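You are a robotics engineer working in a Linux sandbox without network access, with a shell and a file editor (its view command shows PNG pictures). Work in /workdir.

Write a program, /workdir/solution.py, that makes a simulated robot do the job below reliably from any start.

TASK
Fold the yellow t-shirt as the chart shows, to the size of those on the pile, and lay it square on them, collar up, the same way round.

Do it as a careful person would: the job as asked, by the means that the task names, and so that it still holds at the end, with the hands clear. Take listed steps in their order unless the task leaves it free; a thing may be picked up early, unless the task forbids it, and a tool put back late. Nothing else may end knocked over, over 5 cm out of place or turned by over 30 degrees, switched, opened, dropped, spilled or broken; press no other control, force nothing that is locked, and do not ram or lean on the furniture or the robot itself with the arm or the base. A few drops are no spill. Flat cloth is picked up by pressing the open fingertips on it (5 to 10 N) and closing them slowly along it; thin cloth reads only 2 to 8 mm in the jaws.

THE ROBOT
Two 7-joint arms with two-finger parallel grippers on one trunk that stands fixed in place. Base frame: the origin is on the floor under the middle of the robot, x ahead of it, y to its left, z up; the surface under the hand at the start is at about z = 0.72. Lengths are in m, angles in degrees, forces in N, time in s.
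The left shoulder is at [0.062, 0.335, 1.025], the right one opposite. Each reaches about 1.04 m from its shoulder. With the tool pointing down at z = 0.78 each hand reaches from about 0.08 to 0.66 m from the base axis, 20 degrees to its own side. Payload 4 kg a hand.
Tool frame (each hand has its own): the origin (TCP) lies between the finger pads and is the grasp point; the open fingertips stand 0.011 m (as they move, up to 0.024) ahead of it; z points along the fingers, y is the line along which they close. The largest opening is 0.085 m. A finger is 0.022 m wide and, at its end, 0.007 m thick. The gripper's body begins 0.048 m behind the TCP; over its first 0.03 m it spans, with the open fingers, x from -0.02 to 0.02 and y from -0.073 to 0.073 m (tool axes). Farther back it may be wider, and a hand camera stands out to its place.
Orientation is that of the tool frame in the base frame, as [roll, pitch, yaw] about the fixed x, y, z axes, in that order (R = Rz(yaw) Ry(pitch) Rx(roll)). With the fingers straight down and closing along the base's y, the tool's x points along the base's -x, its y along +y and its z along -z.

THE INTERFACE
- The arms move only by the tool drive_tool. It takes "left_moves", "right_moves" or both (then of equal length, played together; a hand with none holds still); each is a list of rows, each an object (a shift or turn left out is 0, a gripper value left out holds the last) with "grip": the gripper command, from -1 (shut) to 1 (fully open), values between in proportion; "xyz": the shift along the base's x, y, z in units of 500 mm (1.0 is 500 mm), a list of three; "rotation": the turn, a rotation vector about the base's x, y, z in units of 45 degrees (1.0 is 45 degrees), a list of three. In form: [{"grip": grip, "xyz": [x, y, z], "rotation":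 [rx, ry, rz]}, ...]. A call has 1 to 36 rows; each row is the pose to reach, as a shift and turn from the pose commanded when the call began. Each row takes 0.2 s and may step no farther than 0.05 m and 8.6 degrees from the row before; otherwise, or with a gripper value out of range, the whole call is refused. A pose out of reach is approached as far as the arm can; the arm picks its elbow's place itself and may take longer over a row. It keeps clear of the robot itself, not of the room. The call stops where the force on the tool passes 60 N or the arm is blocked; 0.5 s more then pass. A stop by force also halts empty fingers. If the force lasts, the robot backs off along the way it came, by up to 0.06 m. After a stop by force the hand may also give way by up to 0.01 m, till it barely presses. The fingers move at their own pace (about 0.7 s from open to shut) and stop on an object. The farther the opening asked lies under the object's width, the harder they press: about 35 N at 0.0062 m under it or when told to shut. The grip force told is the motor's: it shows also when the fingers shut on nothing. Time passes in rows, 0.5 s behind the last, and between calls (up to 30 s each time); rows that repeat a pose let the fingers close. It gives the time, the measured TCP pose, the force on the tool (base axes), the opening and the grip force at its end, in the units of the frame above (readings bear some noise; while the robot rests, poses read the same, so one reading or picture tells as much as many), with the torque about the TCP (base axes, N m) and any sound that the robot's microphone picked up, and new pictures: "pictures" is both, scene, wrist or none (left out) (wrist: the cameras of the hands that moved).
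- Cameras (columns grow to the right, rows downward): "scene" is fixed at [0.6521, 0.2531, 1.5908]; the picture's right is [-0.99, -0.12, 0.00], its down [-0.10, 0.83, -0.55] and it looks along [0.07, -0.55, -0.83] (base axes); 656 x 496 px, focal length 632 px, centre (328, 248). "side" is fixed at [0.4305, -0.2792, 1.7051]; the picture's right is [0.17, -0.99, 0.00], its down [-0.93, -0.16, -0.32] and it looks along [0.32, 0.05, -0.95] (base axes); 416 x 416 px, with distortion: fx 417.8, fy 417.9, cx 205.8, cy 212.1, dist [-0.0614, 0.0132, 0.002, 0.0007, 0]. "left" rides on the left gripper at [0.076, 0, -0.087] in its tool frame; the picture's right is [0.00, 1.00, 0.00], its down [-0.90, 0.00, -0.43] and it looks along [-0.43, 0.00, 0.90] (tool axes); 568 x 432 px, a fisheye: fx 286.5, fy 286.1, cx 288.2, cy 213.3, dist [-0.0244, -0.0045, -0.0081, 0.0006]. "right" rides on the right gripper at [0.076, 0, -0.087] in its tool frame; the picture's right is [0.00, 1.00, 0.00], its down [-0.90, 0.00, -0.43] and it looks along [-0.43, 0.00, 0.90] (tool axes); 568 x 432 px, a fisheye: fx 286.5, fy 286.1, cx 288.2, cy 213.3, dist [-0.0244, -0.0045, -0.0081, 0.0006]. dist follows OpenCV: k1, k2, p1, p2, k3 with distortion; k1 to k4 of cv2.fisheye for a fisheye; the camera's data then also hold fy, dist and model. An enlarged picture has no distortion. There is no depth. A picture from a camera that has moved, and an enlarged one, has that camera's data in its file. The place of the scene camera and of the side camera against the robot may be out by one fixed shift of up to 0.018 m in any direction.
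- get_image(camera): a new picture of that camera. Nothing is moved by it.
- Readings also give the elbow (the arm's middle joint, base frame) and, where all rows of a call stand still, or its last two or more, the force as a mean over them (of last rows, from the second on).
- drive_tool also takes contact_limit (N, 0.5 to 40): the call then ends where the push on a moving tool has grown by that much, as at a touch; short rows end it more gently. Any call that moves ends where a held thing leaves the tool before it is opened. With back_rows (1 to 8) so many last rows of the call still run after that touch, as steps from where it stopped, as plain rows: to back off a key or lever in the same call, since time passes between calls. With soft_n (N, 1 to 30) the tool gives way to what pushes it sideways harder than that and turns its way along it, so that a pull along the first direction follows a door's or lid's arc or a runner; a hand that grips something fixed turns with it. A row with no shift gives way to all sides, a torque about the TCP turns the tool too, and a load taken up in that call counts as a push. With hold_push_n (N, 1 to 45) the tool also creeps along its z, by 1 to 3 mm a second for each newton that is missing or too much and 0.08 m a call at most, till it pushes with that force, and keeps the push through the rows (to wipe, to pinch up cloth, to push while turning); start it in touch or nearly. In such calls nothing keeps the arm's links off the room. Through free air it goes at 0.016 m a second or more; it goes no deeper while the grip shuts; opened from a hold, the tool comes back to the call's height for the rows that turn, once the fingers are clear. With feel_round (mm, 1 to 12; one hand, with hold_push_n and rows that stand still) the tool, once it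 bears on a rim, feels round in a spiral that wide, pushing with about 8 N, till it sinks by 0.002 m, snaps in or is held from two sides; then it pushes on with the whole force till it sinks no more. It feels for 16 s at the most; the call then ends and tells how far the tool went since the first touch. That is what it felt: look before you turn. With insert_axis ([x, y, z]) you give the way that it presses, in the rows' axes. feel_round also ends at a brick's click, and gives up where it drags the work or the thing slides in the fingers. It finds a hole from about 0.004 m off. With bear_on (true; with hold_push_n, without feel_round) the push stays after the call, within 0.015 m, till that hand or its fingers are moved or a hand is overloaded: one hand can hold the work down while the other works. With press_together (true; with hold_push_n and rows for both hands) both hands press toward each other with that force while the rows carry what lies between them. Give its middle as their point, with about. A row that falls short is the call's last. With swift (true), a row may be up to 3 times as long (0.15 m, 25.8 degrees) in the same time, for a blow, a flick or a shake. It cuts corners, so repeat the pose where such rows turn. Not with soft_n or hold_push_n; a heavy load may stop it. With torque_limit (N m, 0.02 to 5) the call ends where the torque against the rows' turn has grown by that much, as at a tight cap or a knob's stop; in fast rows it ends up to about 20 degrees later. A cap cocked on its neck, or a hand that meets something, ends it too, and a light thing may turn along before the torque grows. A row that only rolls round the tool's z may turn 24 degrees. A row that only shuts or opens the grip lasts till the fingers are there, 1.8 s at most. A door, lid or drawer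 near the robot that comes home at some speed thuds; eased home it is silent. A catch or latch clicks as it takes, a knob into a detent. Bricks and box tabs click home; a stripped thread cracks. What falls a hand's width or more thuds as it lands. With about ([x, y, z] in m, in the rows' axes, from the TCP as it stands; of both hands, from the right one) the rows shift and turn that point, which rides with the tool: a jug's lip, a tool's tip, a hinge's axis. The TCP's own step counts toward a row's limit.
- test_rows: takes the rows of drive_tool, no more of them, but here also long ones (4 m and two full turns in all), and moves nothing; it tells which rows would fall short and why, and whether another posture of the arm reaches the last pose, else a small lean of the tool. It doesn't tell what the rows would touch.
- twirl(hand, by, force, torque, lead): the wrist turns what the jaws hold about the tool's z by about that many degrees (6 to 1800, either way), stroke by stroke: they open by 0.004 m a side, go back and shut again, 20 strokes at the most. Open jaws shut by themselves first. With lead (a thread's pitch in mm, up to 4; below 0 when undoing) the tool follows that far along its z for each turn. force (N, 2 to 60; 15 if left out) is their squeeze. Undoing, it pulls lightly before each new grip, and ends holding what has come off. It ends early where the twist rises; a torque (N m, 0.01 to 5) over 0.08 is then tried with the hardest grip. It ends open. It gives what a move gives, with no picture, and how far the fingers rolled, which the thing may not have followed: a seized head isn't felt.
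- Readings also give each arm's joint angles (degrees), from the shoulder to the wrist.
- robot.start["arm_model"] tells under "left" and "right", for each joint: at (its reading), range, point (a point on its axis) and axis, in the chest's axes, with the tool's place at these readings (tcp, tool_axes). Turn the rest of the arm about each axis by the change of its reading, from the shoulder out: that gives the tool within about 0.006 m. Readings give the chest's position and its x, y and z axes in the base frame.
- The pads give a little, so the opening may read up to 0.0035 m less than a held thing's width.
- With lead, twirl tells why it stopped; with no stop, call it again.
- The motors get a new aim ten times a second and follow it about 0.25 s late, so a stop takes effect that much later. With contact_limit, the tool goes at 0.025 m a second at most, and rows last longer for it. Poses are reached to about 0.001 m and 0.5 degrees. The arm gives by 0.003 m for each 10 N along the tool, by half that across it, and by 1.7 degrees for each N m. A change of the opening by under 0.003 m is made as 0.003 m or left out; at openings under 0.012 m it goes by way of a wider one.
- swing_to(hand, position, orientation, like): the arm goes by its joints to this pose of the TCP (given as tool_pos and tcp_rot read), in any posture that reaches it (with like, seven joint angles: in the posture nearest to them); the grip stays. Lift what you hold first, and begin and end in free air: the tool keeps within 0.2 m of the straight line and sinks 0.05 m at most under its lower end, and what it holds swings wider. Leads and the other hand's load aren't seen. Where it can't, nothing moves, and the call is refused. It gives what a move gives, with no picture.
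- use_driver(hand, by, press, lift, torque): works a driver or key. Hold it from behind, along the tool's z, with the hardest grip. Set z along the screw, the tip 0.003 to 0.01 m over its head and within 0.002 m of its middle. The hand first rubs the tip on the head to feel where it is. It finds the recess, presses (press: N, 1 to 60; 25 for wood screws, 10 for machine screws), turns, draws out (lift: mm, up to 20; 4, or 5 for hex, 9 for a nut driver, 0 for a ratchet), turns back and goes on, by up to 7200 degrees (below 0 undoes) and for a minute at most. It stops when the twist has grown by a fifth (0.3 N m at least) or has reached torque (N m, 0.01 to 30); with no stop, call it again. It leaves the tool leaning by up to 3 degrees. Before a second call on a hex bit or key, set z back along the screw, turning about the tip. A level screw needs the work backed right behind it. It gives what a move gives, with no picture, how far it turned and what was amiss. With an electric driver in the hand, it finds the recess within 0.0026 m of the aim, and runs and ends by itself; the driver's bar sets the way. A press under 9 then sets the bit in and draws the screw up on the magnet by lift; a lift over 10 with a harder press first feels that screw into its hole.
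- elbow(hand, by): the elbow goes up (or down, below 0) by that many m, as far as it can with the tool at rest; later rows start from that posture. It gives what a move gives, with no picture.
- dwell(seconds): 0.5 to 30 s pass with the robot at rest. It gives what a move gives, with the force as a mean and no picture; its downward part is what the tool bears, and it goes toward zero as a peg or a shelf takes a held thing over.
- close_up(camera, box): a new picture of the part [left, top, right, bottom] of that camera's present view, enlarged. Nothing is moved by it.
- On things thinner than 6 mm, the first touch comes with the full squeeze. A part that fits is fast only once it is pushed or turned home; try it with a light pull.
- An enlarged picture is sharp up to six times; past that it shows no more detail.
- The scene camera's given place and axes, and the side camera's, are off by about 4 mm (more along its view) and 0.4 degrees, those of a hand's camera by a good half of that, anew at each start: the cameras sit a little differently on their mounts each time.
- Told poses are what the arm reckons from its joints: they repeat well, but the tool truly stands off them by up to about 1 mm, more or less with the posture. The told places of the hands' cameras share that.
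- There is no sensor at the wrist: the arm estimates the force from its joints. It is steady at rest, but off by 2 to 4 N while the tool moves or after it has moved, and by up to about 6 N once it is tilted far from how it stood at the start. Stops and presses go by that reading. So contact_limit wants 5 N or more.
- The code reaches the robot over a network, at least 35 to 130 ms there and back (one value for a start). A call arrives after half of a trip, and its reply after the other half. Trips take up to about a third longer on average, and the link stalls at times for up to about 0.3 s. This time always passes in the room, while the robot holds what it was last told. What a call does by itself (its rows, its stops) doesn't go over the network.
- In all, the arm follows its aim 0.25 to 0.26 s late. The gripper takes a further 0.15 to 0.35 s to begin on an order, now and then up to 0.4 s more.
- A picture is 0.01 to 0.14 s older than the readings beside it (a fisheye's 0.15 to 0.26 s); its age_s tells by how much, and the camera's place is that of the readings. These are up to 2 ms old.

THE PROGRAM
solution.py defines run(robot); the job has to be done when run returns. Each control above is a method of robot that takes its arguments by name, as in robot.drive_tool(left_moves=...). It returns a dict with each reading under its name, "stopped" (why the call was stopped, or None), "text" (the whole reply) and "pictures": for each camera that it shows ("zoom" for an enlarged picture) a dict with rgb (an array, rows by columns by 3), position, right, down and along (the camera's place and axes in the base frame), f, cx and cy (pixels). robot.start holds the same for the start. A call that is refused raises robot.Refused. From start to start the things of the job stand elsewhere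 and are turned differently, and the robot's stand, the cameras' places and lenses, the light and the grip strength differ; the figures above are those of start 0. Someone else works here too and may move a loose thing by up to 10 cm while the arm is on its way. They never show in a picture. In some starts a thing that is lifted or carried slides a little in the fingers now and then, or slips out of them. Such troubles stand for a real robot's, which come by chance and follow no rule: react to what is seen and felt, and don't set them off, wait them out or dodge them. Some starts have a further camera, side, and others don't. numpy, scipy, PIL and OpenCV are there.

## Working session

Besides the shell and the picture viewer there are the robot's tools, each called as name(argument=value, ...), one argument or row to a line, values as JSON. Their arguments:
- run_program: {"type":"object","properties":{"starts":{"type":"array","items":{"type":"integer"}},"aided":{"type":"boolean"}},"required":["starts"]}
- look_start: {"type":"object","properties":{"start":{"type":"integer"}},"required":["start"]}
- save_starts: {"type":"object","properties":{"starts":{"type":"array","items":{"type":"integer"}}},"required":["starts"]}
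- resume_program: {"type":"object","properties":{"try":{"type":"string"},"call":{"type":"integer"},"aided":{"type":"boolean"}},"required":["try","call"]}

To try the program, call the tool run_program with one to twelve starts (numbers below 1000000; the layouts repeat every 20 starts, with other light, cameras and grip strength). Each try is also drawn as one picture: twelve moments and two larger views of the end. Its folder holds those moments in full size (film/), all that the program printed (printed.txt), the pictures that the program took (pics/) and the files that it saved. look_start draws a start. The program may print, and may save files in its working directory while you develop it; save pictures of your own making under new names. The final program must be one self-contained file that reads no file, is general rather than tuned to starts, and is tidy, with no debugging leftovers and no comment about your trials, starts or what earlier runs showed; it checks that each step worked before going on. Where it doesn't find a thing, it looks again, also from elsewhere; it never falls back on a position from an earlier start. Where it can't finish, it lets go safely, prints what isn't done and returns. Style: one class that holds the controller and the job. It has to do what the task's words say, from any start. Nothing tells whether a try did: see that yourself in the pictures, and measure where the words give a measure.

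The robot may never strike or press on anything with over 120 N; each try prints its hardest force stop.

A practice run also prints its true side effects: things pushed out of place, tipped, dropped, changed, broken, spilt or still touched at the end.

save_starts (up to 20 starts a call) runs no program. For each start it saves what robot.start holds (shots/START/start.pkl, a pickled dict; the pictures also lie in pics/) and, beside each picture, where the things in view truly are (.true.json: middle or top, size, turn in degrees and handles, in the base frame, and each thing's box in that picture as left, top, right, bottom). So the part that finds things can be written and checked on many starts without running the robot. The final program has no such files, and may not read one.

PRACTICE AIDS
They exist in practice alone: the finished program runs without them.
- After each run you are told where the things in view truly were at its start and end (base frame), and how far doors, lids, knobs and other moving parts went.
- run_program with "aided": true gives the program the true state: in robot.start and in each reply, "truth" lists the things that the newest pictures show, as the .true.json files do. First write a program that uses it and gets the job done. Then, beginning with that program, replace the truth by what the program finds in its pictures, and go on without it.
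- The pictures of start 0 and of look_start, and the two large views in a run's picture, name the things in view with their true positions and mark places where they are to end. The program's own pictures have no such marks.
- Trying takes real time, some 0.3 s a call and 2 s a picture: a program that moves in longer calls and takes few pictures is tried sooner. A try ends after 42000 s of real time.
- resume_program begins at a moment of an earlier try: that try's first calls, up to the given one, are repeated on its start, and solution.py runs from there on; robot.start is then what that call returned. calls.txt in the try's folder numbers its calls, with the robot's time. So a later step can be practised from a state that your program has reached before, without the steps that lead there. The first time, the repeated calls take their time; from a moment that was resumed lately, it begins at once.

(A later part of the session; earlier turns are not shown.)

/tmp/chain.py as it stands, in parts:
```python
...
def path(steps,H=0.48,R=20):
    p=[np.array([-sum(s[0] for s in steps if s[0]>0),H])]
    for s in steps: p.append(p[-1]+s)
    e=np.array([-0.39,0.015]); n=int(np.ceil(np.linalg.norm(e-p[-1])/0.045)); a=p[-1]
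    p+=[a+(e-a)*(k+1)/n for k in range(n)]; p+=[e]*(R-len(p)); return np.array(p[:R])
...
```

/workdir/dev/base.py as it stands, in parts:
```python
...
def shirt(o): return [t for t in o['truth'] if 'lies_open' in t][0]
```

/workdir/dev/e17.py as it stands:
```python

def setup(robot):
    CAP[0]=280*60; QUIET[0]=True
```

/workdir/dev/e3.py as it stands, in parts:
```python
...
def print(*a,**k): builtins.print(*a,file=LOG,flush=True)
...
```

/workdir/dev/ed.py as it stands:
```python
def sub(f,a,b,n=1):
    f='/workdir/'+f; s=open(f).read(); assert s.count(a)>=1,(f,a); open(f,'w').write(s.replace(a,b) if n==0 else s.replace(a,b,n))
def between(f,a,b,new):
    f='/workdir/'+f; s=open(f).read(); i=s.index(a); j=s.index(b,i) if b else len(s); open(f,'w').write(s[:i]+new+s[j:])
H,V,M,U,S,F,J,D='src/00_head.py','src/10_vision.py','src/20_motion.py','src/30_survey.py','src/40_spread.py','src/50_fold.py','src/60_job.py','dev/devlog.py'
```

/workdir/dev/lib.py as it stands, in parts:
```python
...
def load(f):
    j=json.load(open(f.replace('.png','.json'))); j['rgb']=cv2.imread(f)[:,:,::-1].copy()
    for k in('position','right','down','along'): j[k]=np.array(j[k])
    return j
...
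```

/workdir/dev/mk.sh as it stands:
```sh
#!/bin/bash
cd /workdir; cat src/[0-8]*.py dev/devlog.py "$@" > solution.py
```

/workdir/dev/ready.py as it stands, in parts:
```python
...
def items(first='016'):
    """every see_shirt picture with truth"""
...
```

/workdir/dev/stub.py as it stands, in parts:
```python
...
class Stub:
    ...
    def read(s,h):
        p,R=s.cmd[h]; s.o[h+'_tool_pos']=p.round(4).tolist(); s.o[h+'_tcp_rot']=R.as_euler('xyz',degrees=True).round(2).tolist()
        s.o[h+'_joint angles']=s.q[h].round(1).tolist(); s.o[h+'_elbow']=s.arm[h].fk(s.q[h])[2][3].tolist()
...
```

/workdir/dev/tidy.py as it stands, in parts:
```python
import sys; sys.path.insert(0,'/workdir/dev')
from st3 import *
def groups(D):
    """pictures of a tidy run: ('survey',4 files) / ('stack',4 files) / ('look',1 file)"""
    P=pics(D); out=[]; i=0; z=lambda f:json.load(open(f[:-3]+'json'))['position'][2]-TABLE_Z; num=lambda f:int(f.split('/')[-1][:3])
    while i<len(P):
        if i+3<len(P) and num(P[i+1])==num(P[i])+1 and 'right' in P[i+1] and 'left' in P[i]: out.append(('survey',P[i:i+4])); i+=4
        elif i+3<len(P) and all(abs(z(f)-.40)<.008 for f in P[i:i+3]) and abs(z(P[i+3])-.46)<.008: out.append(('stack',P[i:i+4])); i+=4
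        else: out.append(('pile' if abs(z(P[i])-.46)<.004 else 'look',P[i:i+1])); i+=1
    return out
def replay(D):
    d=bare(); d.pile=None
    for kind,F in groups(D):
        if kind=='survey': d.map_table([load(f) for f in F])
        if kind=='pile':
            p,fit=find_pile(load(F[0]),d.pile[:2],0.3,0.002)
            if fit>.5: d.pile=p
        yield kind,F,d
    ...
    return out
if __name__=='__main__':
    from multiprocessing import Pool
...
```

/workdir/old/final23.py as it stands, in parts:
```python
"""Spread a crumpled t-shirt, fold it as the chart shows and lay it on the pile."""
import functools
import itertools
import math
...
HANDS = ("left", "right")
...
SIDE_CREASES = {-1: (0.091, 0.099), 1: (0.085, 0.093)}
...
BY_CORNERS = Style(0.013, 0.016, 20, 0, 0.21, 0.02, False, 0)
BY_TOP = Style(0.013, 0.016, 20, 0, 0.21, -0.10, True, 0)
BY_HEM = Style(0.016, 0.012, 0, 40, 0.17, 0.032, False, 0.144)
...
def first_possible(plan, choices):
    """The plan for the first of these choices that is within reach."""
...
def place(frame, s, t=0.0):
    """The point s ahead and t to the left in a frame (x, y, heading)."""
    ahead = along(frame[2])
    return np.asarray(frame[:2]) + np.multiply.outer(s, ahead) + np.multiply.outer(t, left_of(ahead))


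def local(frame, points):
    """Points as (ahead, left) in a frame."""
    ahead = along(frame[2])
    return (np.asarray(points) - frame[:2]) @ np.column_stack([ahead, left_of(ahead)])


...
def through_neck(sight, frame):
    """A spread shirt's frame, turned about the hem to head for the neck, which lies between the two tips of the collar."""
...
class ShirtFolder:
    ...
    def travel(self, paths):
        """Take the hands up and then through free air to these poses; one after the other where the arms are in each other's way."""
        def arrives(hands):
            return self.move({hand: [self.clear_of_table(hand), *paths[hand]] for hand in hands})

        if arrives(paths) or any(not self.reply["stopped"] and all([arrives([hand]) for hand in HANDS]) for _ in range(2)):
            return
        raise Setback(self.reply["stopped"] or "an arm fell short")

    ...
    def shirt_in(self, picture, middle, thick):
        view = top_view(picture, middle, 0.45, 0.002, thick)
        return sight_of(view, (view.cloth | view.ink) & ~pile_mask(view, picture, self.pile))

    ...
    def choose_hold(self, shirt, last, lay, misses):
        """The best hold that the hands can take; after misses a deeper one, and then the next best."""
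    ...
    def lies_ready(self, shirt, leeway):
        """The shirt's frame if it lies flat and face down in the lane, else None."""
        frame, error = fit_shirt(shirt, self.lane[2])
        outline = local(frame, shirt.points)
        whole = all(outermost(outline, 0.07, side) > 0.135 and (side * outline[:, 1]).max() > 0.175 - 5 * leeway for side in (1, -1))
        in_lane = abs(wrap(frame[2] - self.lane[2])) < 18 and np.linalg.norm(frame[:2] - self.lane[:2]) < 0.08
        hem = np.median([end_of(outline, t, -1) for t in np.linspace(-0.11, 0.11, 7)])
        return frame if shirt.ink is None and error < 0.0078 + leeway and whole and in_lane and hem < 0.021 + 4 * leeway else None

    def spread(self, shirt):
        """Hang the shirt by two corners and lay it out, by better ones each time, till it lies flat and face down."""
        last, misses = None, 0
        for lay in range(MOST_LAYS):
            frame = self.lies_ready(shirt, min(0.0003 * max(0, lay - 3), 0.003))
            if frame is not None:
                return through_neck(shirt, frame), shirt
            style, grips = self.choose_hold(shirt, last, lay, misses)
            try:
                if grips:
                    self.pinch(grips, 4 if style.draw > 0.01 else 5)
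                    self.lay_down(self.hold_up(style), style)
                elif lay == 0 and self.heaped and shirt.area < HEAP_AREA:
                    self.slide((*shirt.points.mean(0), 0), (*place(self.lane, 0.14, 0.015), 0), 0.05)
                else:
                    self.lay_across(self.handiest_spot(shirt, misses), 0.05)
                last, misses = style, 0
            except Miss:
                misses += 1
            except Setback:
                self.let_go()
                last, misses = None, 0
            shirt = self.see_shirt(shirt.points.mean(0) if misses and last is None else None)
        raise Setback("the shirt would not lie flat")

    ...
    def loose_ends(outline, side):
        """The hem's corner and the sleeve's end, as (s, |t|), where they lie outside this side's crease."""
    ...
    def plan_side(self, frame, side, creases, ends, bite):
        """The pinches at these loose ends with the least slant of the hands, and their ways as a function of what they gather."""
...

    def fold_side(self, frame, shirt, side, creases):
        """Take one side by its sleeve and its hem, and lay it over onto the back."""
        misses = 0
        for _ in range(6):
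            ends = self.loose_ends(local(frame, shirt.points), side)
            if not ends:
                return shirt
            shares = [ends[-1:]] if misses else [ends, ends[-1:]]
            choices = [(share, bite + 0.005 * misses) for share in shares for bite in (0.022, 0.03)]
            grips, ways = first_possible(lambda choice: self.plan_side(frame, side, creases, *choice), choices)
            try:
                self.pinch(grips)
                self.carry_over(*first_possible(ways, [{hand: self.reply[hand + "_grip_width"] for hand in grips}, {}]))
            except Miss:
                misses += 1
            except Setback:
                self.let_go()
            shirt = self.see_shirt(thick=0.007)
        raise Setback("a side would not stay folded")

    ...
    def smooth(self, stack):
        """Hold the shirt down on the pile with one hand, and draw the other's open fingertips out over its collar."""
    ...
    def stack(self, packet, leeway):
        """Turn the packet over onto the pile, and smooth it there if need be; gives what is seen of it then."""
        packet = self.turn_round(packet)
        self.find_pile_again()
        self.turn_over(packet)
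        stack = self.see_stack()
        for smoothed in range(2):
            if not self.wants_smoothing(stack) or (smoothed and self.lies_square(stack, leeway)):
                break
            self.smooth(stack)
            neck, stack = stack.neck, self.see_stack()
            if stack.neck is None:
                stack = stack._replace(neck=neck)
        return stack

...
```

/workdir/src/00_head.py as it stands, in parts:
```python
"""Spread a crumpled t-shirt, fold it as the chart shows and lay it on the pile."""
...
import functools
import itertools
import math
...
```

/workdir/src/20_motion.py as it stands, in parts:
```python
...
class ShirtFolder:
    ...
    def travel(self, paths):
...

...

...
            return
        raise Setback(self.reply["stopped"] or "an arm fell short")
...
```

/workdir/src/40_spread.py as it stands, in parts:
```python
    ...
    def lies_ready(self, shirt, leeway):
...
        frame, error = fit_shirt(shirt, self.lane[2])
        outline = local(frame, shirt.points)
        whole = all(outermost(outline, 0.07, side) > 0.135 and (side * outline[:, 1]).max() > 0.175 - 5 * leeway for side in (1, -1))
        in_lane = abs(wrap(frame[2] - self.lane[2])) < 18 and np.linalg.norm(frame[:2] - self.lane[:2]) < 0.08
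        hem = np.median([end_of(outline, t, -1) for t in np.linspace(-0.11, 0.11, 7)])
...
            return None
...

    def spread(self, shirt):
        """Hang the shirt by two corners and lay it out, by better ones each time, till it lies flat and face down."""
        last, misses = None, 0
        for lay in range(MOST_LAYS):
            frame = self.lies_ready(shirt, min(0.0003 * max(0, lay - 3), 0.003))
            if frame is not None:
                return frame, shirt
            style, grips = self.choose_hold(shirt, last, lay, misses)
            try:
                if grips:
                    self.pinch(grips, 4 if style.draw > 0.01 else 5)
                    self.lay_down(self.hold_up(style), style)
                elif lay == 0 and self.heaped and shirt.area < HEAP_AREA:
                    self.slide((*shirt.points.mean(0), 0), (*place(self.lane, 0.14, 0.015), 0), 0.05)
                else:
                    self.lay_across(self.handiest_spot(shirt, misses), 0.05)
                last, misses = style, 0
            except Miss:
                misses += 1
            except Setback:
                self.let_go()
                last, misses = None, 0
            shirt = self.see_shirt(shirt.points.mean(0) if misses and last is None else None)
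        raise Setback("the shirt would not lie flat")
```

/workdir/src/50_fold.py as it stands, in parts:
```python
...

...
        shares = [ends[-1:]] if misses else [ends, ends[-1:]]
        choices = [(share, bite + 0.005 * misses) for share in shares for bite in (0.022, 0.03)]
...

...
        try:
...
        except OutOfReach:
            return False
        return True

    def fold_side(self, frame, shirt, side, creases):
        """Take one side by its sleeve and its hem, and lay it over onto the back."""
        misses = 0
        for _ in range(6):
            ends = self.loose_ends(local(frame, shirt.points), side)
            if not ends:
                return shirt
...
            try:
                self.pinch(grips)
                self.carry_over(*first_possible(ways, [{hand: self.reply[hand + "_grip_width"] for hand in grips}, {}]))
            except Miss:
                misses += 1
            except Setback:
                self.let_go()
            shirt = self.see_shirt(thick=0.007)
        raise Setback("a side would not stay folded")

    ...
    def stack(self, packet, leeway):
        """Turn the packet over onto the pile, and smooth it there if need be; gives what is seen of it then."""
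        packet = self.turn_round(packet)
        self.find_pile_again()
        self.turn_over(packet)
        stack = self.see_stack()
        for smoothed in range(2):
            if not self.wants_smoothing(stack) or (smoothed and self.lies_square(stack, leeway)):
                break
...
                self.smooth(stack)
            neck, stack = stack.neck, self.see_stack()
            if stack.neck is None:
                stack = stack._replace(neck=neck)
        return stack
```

```bash
cd /workdir; diff <(cat src/[0-8]*.py) old/final23.py && echo same; PYTHONPATH=dev python3 - <<'E'
from ed import *
sub(H,'import functools\n','import contextlib\nimport functools\n')
sub(M,'''        if arrives(paths) or any(not self.reply["stopped"] and all([arrives([hand]) for hand in HANDS]) for _ in range(2)):
            return''','''        def met_nothing_else():
            return not self.reply["stopped"] or "other arm" in self.reply["stopped"]

        if arrives(paths) or any(met_nothing_else() and all([arrives([hand]) for hand in HANDS]) for _ in range(2)):
            return''')
sub(S,'''"""The shirt's frame if it lies flat and face down in the lane, else None."""''','''"""The shirt's frame if it lies flat and face down in the lane, with room for the hands at its sides; else None."""''')
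sub(S,'''        return frame if shirt.ink is None and error < 0.0078 + leeway and whole and in_lane and hem < 0.021 + 4 * leeway else None
''','''        if not (shirt.ink is None and error < 0.0078 + leeway and whole and in_lane and hem < 0.021 + 4 * leeway):
            return None
        frame = through_neck(shirt, frame)
        return frame if self.sides_in_reach(frame, shirt) else None
''')
sub(S,'return through_neck(shirt, frame), shirt','return frame, shirt')
sub(F,'''    def fold_side(self, frame''','''    def choose_side(self, frame, side, creases, ends, misses=0):
        """The plan for both of a side's ends at once if the hands reach them, else, and after a miss, for one of them."""
        shares = [ends[-1:]] if misses else [ends, ends[-1:]]
        choices = [(share, bite + 0.005 * misses) for share in shares for bite in (0.022, 0.03)]
        return first_possible(lambda choice: self.plan_side(frame, side, creases, *choice), choices)

    def sides_in_reach(self, frame, shirt):
        try:
            for side, creases in SIDE_CREASES.items():
                self.choose_side(frame, side, creases, self.loose_ends(local(frame, shirt.points), side))
        except OutOfReach:
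            return False
        return True

    def fold_side(self, frame''')
sub(F,'''            shares = [ends[-1:]] if misses else [ends, ends[-1:]]
            choices = [(share, bite + 0.005 * misses) for share in shares for bite in (0.022, 0.03)]
            grips, ways = first_possible(lambda choice: self.plan_side(frame, side, creases, *choice), choices)
            try:''','''            grips, ways = self.choose_side(frame, side, creases, ends, misses)
            try:''')
sub(F,'''            self.smooth(stack)
            neck,''','''            with contextlib.suppress(Setback):
                self.smooth(stack)
            neck,''')
E
diff <(cat src/[0-8]*.py) old/final23.py
cat > /tmp/chk.py <<'E'
import sys; sys.path.insert(0,'/workdir/dev')
from tidy import *
def one(D):
    out=[]
    for kind,F,d in replay(D):
        if kind!='look' or json.load(open(F[0][:-3]+'json'))['position'][2]<1.15: continue
        p=load(F[0]); mid=place(d.lane,.21); sh=d.shirt_in(p,mid,0.004)
        if sh.area<0.12: continue
        keep=ShirtFolder.sides_in_reach; ShirtFolder.sides_in_reach=lambda *a:True; fr=d.lies_ready(sh,0.001); ShirtFolder.sides_in_reach=keep
        if fr is None: continue
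        t0=time.process_time(); ok=d.sides_in_reach(fr,sh); s='%s %s %s %.1fs'%(D[-12:],F[0].split('/')[-1][:3],ok,time.process_time()-t0)
        if not ok:
            d.heaped=False; st,g=d.choose_hold(sh,BY_HEM,3,0); s+=' -> '+str({BY_TOP:'T',BY_HEM:'F',BY_CORNERS:'N',None:None}[st])+str([np.round(local(fr,q[1].tip[:2]),3) for q in (g or {}).values()])
        out.append(s)
    return out
if __name__=='__main__':
    from multiprocessing import Pool
    for o in Pool(2).map(one,sorted(glob.glob('/workdir/runs/02[23]_start*'))): print('\n'.join(o))
E
time python3 /tmp/chk.py
```

```text
same
2d1
< import contextlib
695,698c694
<         def met_nothing_else():
<             return not self.reply["stopped"] or "other arm" in self.reply["stopped"]
< 
<         if arrives(paths) or any(met_nothing_else() and all([arrives([hand]) for hand in HANDS]) for _ in range(2)):
---
>         if arrives(paths) or any(not self.reply["stopped"] and all([arrives([hand]) for hand in HANDS]) for _ in range(2)):
1101c1097
<         """The shirt's frame if it lies flat and face down in the lane, with room for the hands at its sides; else None."""
---
>         """The shirt's frame if it lies flat and face down in the lane, else None."""
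1107,1110c1103
<         if not (shirt.ink is None and error < 0.0078 + leeway and whole and in_lane and hem < 0.021 + 4 * leeway):
<             return None
<         frame = through_neck(shirt, frame)
<         return frame if self.sides_in_reach(frame, shirt) else None
---
>         return frame if shirt.ink is None and error < 0.0078 + leeway and whole and in_lane and hem < 0.021 + 4 * leeway else None
1118c1111
<                 return frame, shirt
---
>                 return through_neck(shirt, frame), shirt
1203,1216d1195
<     def choose_side(self, frame, side, creases, ends, misses=0):
<         """The plan for both of a side's ends at once if the hands reach them, else, and after a miss, for one of them."""
<         shares = [ends[-1:]] if misses else [ends, ends[-1:]]
<         choices = [(share, bite + 0.005 * misses) for share in shares for bite in (0.022, 0.03)]
<         return first_possible(lambda choice: self.plan_side(frame, side, creases, *choice), choices)
< 
<     def sides_in_reach(self, frame, shirt):
<         try:
<             for side, creases in SIDE_CREASES.items():
<                 self.choose_side(frame, side, creases, self.loose_ends(local(frame, shirt.points), side))
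<         except OutOfReach:
<             return False
<         return True
< 
1224c1203,1205
<             grips, ways = self.choose_side(frame, side, creases, ends, misses)
---
>             shares = [ends[-1:]] if misses else [ends, ends[-1:]]
>             choices = [(share, bite + 0.005 * misses) for share in shares for bite in (0.022, 0.03)]
>             grips, ways = first_possible(lambda choice: self.plan_side(frame, side, creases, *choice), choices)
1496,1497c1477
<             with contextlib.suppress(Setback):
<                 self.smooth(stack)
---
>             self.smooth(stack)
022_start200 046 True 0.5s
022_start201 049 True 0.1s
022_start201 072 True 0.1s
022_start202 047 True 0.4s
022_start202 208 True 0.4s
022_start203 114 True 0.3s
022_start203 422 False 0.0s -> F[array([0.041, 0.141]), array([ 0.04 , -0.142])]
022_start204 070 True 0.3s
022_start205 049 True 0.2s
022_start205 262 True 0.2s
022_start206 080 True 0.4s
022_start209 088 True 0.2s
022_start209 265 True 0.4s
022_start209 477 True 0.4s
022_start214 049 True 0.2s
022_start214 264 True 0.4s
022_start215 070 True 0.2s
022_start216 062 True 0.2s
022_start216 224 True 0.2s
022_start216 394 True 0.2s
022_start217 048 True 0.4s
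023_start222 046 True 0.3s
023_start222 204 True 0.4s
023_start223 071 True 0.3s
023_start223 103 True 0.4s
023_start223 367 True 0.3s
023_start227 046 True 0.5s
023_start227 198 True 0.4s
023_start228 058 True 0.4s
023_start228 069 True 0.4s
023_start229 100 True 0.4s
023_start230 046 True 0.4s
023_start231 046 True 0.4s
023_start232 046 True 0.2s
023_start232 070 True 0.4s
023_start233 055 True 0.5s
023_start233 194 True 0.1s
023_start236 049 False 0.3s -> F[array([ 0.014, -0.141]), array([0.033, 0.145])]
023_start236 076 False 0.2s -> F[array([ 0.03 , -0.146]), array([0.029, 0.143])]
023_start236 103 False 0.3s -> F[array([ 0.031, -0.148]), array([0.028, 0.138])]
023_start236 128 False 0.3s -> F[array([ 0.028, -0.147]), array([0.027, 0.139])]
023_start236 154 False 0.3s -> F[array([ 0.029, -0.146]), array([0.028, 0.142])]
023_start236 179 False 0.3s -> F[array([ 0.031, -0.147]), array([0.029, 0.139])]
023_start238 046 True 0.4s
023_start238 069 True 0.4s
023_start239 046 True 0.3s
real	0m46.402s
user	1m14.527s
sys	0m4.471s
```

```bash
cd /workdir; dev/mk.sh dev/e17.py; (python3 dev/dry.py 0 1 2 3 4 5 6 7 8 9 > /tmp/d1.txt 2>&1 & python3 dev/dry.py 10 11 12 13 14 15 16 17 18 19 > /tmp/d2.txt 2>&1; wait); cat /tmp/d1.txt /tmp/d2.txt | cut -c1-110; grep -L END /tmp/x_start{0..19}/log.txt; cat src/[0-8]*.py > solution.py; python3 -c "
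import ast;s=open('solution.py').read();ast.parse(s);exec(s);print('ok',s.count(chr(10)))"; cp solution.py old/final25.py; cp -r src old/src25; md5sum solution.py; tail -32 solution.py
```

```text
0 t 181 emin -0.60 gap -0.012 at 90 [] 0 [] [' (.535,.000,.000) SHIRT (.672,-.122)\n']
1 t 203 emin -0.74 gap 0.025 at 199 [] 0 [] [' (.595,-.315,16.000) SHIRT (.615,-.241)\n']
2 t 167 emin -0.39 gap 0.022 at 157 [] 0 [] [' (.545,.290,.000) SHIRT (.693,.316)\n']
3 t 204 emin -0.78 gap 0.030 at 195 [] 0 [] [' (.640,-.335,12.000) SHIRT (.724,-.341)\n']
4 t 204 emin -0.81 gap 0.019 at 193 [] 0 [] [' (.600,-.305,16.000) SHIRT (.617,-.265)\n']
5 t 190 emin -0.68 gap -0.006 at 112 [] 0 [] [' (.620,-.290,20.000) SHIRT (.695,-.236)\n']
6 t 172 emin -0.48 gap 0.011 at 90 [] 0 [] [' (.550,.075,8.000) SHIRT (.652,-.071)\n']
7 t 169 emin -0.51 gap -0.009 at 87 [] 0 [] [' (.550,.075,8.000) SHIRT (.658,.034)\n']
8 t 171 emin -0.46 gap -0.008 at 87 [] 0 [] [' (.540,.095,4.000) SHIRT (.623,-.036)\n']
9 t 183 emin -0.38 gap 0.025 at 174 [] 0 [] [' (.530,.375,.000) SHIRT (.729,.417)\n']
10 t 172 emin -0.48 gap -0.009 at 91 [] 0 [] [' (.535,.165,4.000) SHIRT (.686,-.057)\n']
11 t 178 emin -0.35 gap 0.005 at 168 [] 0 [] [' (.510,.275,.000) SHIRT (.662,.235)\n']
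12 t 167 emin -0.37 gap -0.003 at 86 [] 0 [] [' (.555,.200,.000) SHIRT (.725,.224)\n']
13 t 195 emin -0.73 gap 0.025 at 184 [] 0 [] [' (.605,-.305,20.000) SHIRT (.701,-.236)\n']
14 t 184 emin -0.39 gap -0.015 at 174 [] 0 [] [' (.490,.405,.000) SHIRT (.654,.417)\n']
15 t 183 emin -0.40 gap 0.004 at 76 [] 0 [] [' (.495,.390,.000) SHIRT (.658,.394)\n']
16 t 180 emin -0.36 gap 0.021 at 170 [] 0 [] [' (.480,.435,.000) SHIRT (.674,.356)\n']
17 t 204 emin -0.69 gap 0.025 at 194 [] 0 [] [' (.640,-.265,16.000) SHIRT (.647,-.207)\n']
18 t 168 emin -0.38 gap 0.010 at 87 [] 0 [] [' (.520,.265,.000) SHIRT (.611,.307)\n']
19 t 171 emin -0.38 gap 0.002 at 86 [] 0 [] [' (.515,.260,.000) SHIRT (.658,.213)\n']
ok 1527
0ca56e760ecdb1fe4644e8dd44b5ac69  solution.py
            with contextlib.suppress(Setback):
                self.smooth(stack)
            neck, stack = stack.neck, self.see_stack()
            if stack.neck is None:
                stack = stack._replace(neck=neck)
        return stack

    # ---- the job ----

    def work(self):
        trouble = stack = None
        for attempt in range(MOST_FOLDINGS):
            leeway = 0.001 * min(attempt, 3)
            try:
                if self.pile is not None:
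                    self.clear_pile(stack)
                self.survey()
                packet = self.fold(*self.spread(self.see_shirt(self.shirt_at, 0.01, 0.45)))
                stack = self.stack(packet, leeway)
                if self.lies_square(stack, leeway):
                    return
                trouble = "it does not lie flat and square there"
            except (Setback, self.robot.Refused) as setback:
                trouble, stack = setback, None
                self.let_go()
            if self.reply["clock"] > PATIENCE:
                break
        print(f"Not done: the shirt is not folded neatly onto the pile, because {trouble}.")


def run(robot):
    ShirtFolder(robot).work()
```

run_program(
  starts=[254,255,256,257,258,259,260,261,262,263,264,265],
)

```text
start 254: the program ran to its end; ended at 269 s after 108 calls; force stops 0; side effects: none; picture: runs/025_start254/film.png
truly, at the start (base frame, m): yellow t-shirt middle [0.652, 0.41, 0.746], its own corners (two of the hem, then the upper outer ends) [[0.67, 0.406, 0.721], [0.628, 0.458, 0.721], [0.6, 0.49, 0.725], [0.728, 0.348, 0.721]], the middle of its top edge [0.633, 0.524, 0.721], 24% lying open; folded yellow t-shirt middle [0.703, 0.064, 0.751], turned -121.0 degrees; folded yellow t-shirt middle [0.706, 0.057, 0.73], turned -124.0 degrees
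truly, at the end (base frame, m): yellow t-shirt middle [0.691, 0.07, 0.775], its own corners (two of the hem, then the upper outer ends) [[0.791, 0.026, 0.772], [0.709, 0.004, 0.774], [0.682, -0.007, 0.776], [0.728, 0.101, 0.771]], the middle of its top edge [0.778, 0.002, 0.768], 28% lying open; folded yellow t-shirt middle [0.703, 0.064, 0.751], turned -121.0 degrees; folded yellow t-shirt middle [0.706, 0.057, 0.73], turned -124.0 degrees

start 255: the program ran to its end; ended at 308 s after 128 calls; force stops 0; side effects: none; picture: runs/025_start255/film.png
truly, at the start (base frame, m): yellow t-shirt middle [0.653, 0.385, 0.746], its own corners (two of the hem, then the upper outer ends) [[0.667, 0.373, 0.721], [0.654, 0.439, 0.721], [0.645, 0.48, 0.725], [0.691, 0.294, 0.721]], the middle of its top edge [0.69, 0.494, 0.721], 24% lying open; folded yellow t-shirt middle [0.733, 0.058, 0.751], turned -106.0 degrees
truly, at the end (base frame, m): yellow t-shirt middle [0.711, 0.067, 0.774], its own corners (two of the hem, then the upper outer ends) [[0.819, 0.066, 0.763], [0.777, -0.018, 0.77], [0.698, 0.02, 0.77], [0.742, 0.112, 0.78]], the middle of its top edge [0.818, 0.035, 0.763], 29% lying open; folded yellow t-shirt middle [0.733, 0.058, 0.751], turned -106.0 degrees; folded yellow t-shirt middle [0.74, 0.048, 0.73], turned -109.0 degrees

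start 256: the program ran to its end; ended at 296 s after 117 calls; force stops 0; side effects: none; picture: runs/025_start256/film.png
truly, at the start (base frame, m): yellow t-shirt middle [0.67, 0.355, 0.746], its own corners (two of the hem, then the upper outer ends) [[0.689, 0.356, 0.721], [0.635, 0.395, 0.721], [0.6, 0.42, 0.725], [0.76, 0.314, 0.721]], the middle of its top edge [0.624, 0.46, 0.721], 24% lying open
truly, at the end (base frame, m): yellow t-shirt middle [0.72, 0.117, 0.774], its own corners (two of the hem, then the upper outer ends) [[0.823, 0.146, 0.775], [0.798, 0.056, 0.771], [0.715, 0.048, 0.772], [0.756, 0.187, 0.774]], the middle of its top edge [0.825, 0.109, 0.765], 29% lying open; folded yellow t-shirt middle [0.738, 0.114, 0.751], turned -89.0 degrees; folded yellow t-shirt middle [0.748, 0.106, 0.73], turned -92.0 degrees

start 257: the program ran to its end; ended at 250 s after 100 calls; force stops 0; side effects: none; picture: runs/025_start257/film.png
truly, at the start (base frame, m): yellow t-shirt middle [0.638, -0.212, 0.746], its own corners (two of the hem, then the upper outer ends) [[0.645, -0.229, 0.721], [0.663, -0.165, 0.721], [0.674, -0.124, 0.725], [0.63, -0.31, 0.721]], the middle of its top edge [0.72, -0.132, 0.721], 24% lying open; folded yellow t-shirt middle [0.499, -0.426, 0.751], turned -144.0 degrees; folded yellow t-shirt middle [0.494, -0.442, 0.73], turned -147.0 degrees; folding chart middle [0.708, -0.741, 0.853], turned -115.0 degrees
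truly, at the end (base frame, m): yellow t-shirt middle [0.495, -0.423, 0.775], its own corners (two of the hem, then the upper outer ends) [[0.598, -0.478, 0.777], [0.468, -0.526, 0.769], [0.534, -0.462, 0.777], [0.551, -0.407, 0.77]], the middle of its top edge [0.564, -0.504, 0.774], 28% lying open; folded yellow t-shirt middle [0.492, -0.428, 0.751], turned -145.0 degrees; folded yellow t-shirt middle [0.493, -0.442, 0.73], turned -147.0 degrees

start 258: the program ran to its end; ended at 299 s after 119 calls; force stops 0; side effects: none; picture: runs/025_start258/film.png
truly, at the start (base frame, m): yellow t-shirt middle [0.61, 0.299, 0.746], its own corners (two of the hem, then the upper outer ends) [[0.626, 0.29, 0.721], [0.601, 0.352, 0.721], [0.585, 0.391, 0.725], [0.664, 0.216, 0.721]], the middle of its top edge [0.627, 0.413, 0.721], 24% lying open
truly, at the end (base frame, m): yellow t-shirt middle [0.725, -0.102, 0.774], its own corners (two of the hem, then the upper outer ends) [[0.809, -0.043, 0.774], [0.817, -0.116, 0.774], [0.757, -0.145, 0.774], [0.723, -0.023, 0.77]], the middle of its top edge [0.82, -0.077, 0.769], 27% lying open; folded yellow t-shirt middle [0.736, -0.094, 0.751], turned -76.0 degrees; folded yellow t-shirt middle [0.749, -0.093, 0.73], turned -79.0 degrees

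start 259: the program ran to its end; ended at 294 s after 120 calls; force stops 0; side effects: none; picture: runs/025_start259/film.png
truly, at the start (base frame, m): yellow t-shirt middle [0.653, 0.205, 0.746], its own corners (two of the hem, then the upper outer ends) [[0.668, 0.194, 0.721], [0.65, 0.258, 0.721], [0.638, 0.298, 0.725], [0.698, 0.117, 0.721]], the middle of its top edge [0.682, 0.316, 0.721], 24% lying open; folded yellow t-shirt middle [0.621, -0.153, 0.751], turned -87.0 degrees; folded yellow t-shirt middle [0.634, -0.158, 0.73], turned -89.0 degrees
truly, at the end (base frame, m): yellow t-shirt middle [0.597, -0.154, 0.774], its own corners (two of the hem, then the upper outer ends) [[0.689, -0.113, 0.772], [0.676, -0.191, 0.772], [0.635, -0.192, 0.781], [0.607, -0.099, 0.77]], the middle of its top edge [0.706, -0.137, 0.763], 27% lying open; folded yellow t-shirt middle [0.621, -0.153, 0.751], turned -87.0 degrees; folded yellow t-shirt middle [0.634, -0.158, 0.73], turned -89.0 degrees

start 260: the program ran to its end; ended at 241 s after 104 calls; force stops 0; side effects: none; picture: runs/025_start260/film.png
truly, at the start (base frame, m): yellow t-shirt middle [0.665, -0.122, 0.746], its own corners (two of the hem, then the upper outer ends) [[0.681, -0.131, 0.721], [0.656, -0.069, 0.721], [0.64, -0.03, 0.725], [0.719, -0.205, 0.721]], the middle of its top edge [0.682, -0.008, 0.721], 24% lying open; folded yellow t-shirt middle [0.693, -0.445, 0.751], turned -105.0 degrees
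truly, at the end (base frame, m): yellow t-shirt middle [0.686, -0.448, 0.774], its own corners (two of the hem, then the upper outer ends) [[0.791, -0.43, 0.772], [0.757, -0.489, 0.768], [0.724, -0.47, 0.768], [0.704, -0.409, 0.776]], the middle of its top edge [0.794, -0.461, 0.764], 28% lying open; folded yellow t-shirt middle [0.694, -0.446, 0.751], turned -105.0 degrees; folded yellow t-shirt middle [0.701, -0.457, 0.73], turned -107.0 degrees

start 261: the program ran to its end; ended at 353 s after 130 calls; force stops 0; side effects: none; picture: runs/025_start261/film.png
truly, at the start (base frame, m): yellow t-shirt middle [0.603, -0.242, 0.746], its own corners (two of the hem, then the upper outer ends) [[0.61, -0.259, 0.721], [0.63, -0.195, 0.721], [0.642, -0.155, 0.725], [0.594, -0.34, 0.721]], the middle of its top edge [0.688, -0.164, 0.721], 24% lying open; folded yellow t-shirt middle [0.4, -0.53, 0.751], turned -118.0 degrees; folded yellow t-shirt middle [0.409, -0.539, 0.73], turned -121.0 degrees; folding chart middle [0.651, -0.799, 0.853], turned -123.0 degrees
truly, at the end (base frame, m): yellow t-shirt middle [0.383, -0.523, 0.774], its own corners (two of the hem, then the upper outer ends) [[0.483, -0.525, 0.775], [0.463, -0.589, 0.768], [0.36, -0.565, 0.77], [0.421, -0.474, 0.771]], the middle of its top edge [0.48, -0.563, 0.763], 26% lying open; folded yellow t-shirt middle [0.4, -0.53, 0.751], turned -118.0 degrees; folded yellow t-shirt middle [0.409, -0.539, 0.73], turned -121.0 degrees

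start 262: the program ran to its end; ended at 242 s after 102 calls; force stops 0; side effects: none; picture: runs/025_start262/film.png
truly, at the start (base frame, m): yellow t-shirt middle [0.688, 0.31, 0.746], its own corners (two of the hem, then the upper outer ends) [[0.704, 0.3, 0.721], [0.681, 0.363, 0.721], [0.666, 0.402, 0.725], [0.74, 0.226, 0.721]], the middle of its top edge [0.708, 0.423, 0.721], 24% lying open
truly, at the end (base frame, m): yellow t-shirt middle [0.711, -0.038, 0.774], its own corners (two of the hem, then the upper outer ends) [[0.82, 0.015, 0.772], [0.746, -0.125, 0.771], [0.748, -0.1, 0.777], [0.734, -0.005, 0.769]], the middle of its top edge [0.815, -0.054, 0.765], 28% lying open; folded yellow t-shirt middle [0.724, -0.043, 0.751], turned -93.0 degrees; folded yellow t-shirt middle [0.733, -0.055, 0.73], turned -96.0 degrees

start 263: the program ran to its end; ended at 508 s after 179 calls; force stops 0; side effects: none; picture: runs/025_start263/film.png
truly, at the start (base frame, m): yellow t-shirt middle [0.713, -0.34, 0.746], its own corners (two of the hem, then the upper outer ends) [[0.724, -0.355, 0.721], [0.727, -0.288, 0.721], [0.729, -0.246, 0.725], [0.728, -0.438, 0.721]], the middle of its top edge [0.776, -0.243, 0.721], 24% lying open; folded yellow t-shirt middle [0.521, -0.565, 0.751], turned -131.0 degrees; folded yellow t-shirt middle [0.527, -0.578, 0.73], turned -133.0 degrees; folding chart middle [0.685, -0.867, 0.853], turned -154.0 degrees
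truly, at the end (base frame, m): yellow t-shirt middle [0.51, -0.554, 0.774], its own corners (two of the hem, then the upper outer ends) [[0.604, -0.589, 0.773], [0.55, -0.622, 0.77], [0.516, -0.601, 0.771], [0.588, -0.538, 0.774]], the middle of its top edge [0.591, -0.627, 0.763], 28% lying open; folded yellow t-shirt middle [0.521, -0.565, 0.751], turned -130.0 degrees; folded yellow t-shirt middle [0.527, -0.578, 0.73], turned -133.0 degrees

start 264: the program ran to its end; ended at 282 s after 112 calls; force stops 0; side effects: none; picture: runs/025_start264/film.png
truly, at the start (base frame, m): yellow t-shirt middle [0.606, -0.263, 0.746], its own corners (two of the hem, then the upper outer ends) [[0.614, -0.28, 0.721], [0.629, -0.215, 0.721], [0.638, -0.174, 0.725], [0.604, -0.362, 0.721]], the middle of its top edge [0.684, -0.179, 0.721], 24% lying open; folded yellow t-shirt middle [0.401, -0.587, 0.751], turned -145.0 degrees; folded yellow t-shirt middle [0.397, -0.603, 0.73], turned -147.0 degrees
truly, at the end (base frame, m): yellow t-shirt middle [0.391, -0.577, 0.774], its own corners (two of the hem, then the upper outer ends) [[0.466, -0.637, 0.77], [0.422, -0.671, 0.771], [0.368, -0.637, 0.775], [0.426, -0.565, 0.782]], the middle of its top edge [0.436, -0.659, 0.775], 26% lying open; folded yellow t-shirt middle [0.401, -0.587, 0.751], turned -144.0 degrees; folded yellow t-shirt middle [0.397, -0.603, 0.73], turned -147.0 degrees

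start 265: the program ran to its end; ended at 260 s after 111 calls; force stops 0; side effects: none; picture: runs/025_start265/film.png
truly, at the start (base frame, m): yellow t-shirt middle [0.684, -0.244, 0.746], its own corners (two of the hem, then the upper outer ends) [[0.689, -0.262, 0.721], [0.715, -0.2, 0.721], [0.73, -0.161, 0.725], [0.665, -0.341, 0.721]], the middle of its top edge [0.775, -0.174, 0.721], 24% lying open; folded yellow t-shirt middle [0.451, -0.47, 0.751], turned -133.0 degrees; folded yellow t-shirt middle [0.455, -0.482, 0.73], turned -135.0 degrees; folding chart middle [0.826, -0.595, 0.853], turned -155.0 degrees
truly, at the end (base frame, m): yellow t-shirt middle [0.437, -0.468, 0.773], its own corners (two of the hem, then the upper outer ends) [[0.538, -0.498, 0.772], [0.462, -0.548, 0.774], [0.449, -0.518, 0.771], [0.5, -0.448, 0.771]], the middle of its top edge [0.511, -0.54, 0.763], 27% lying open; folded yellow t-shirt middle [0.441, -0.477, 0.751], turned -132.0 degrees; folded yellow t-shirt middle [0.454, -0.482, 0.73], turned -135.0 degrees
```

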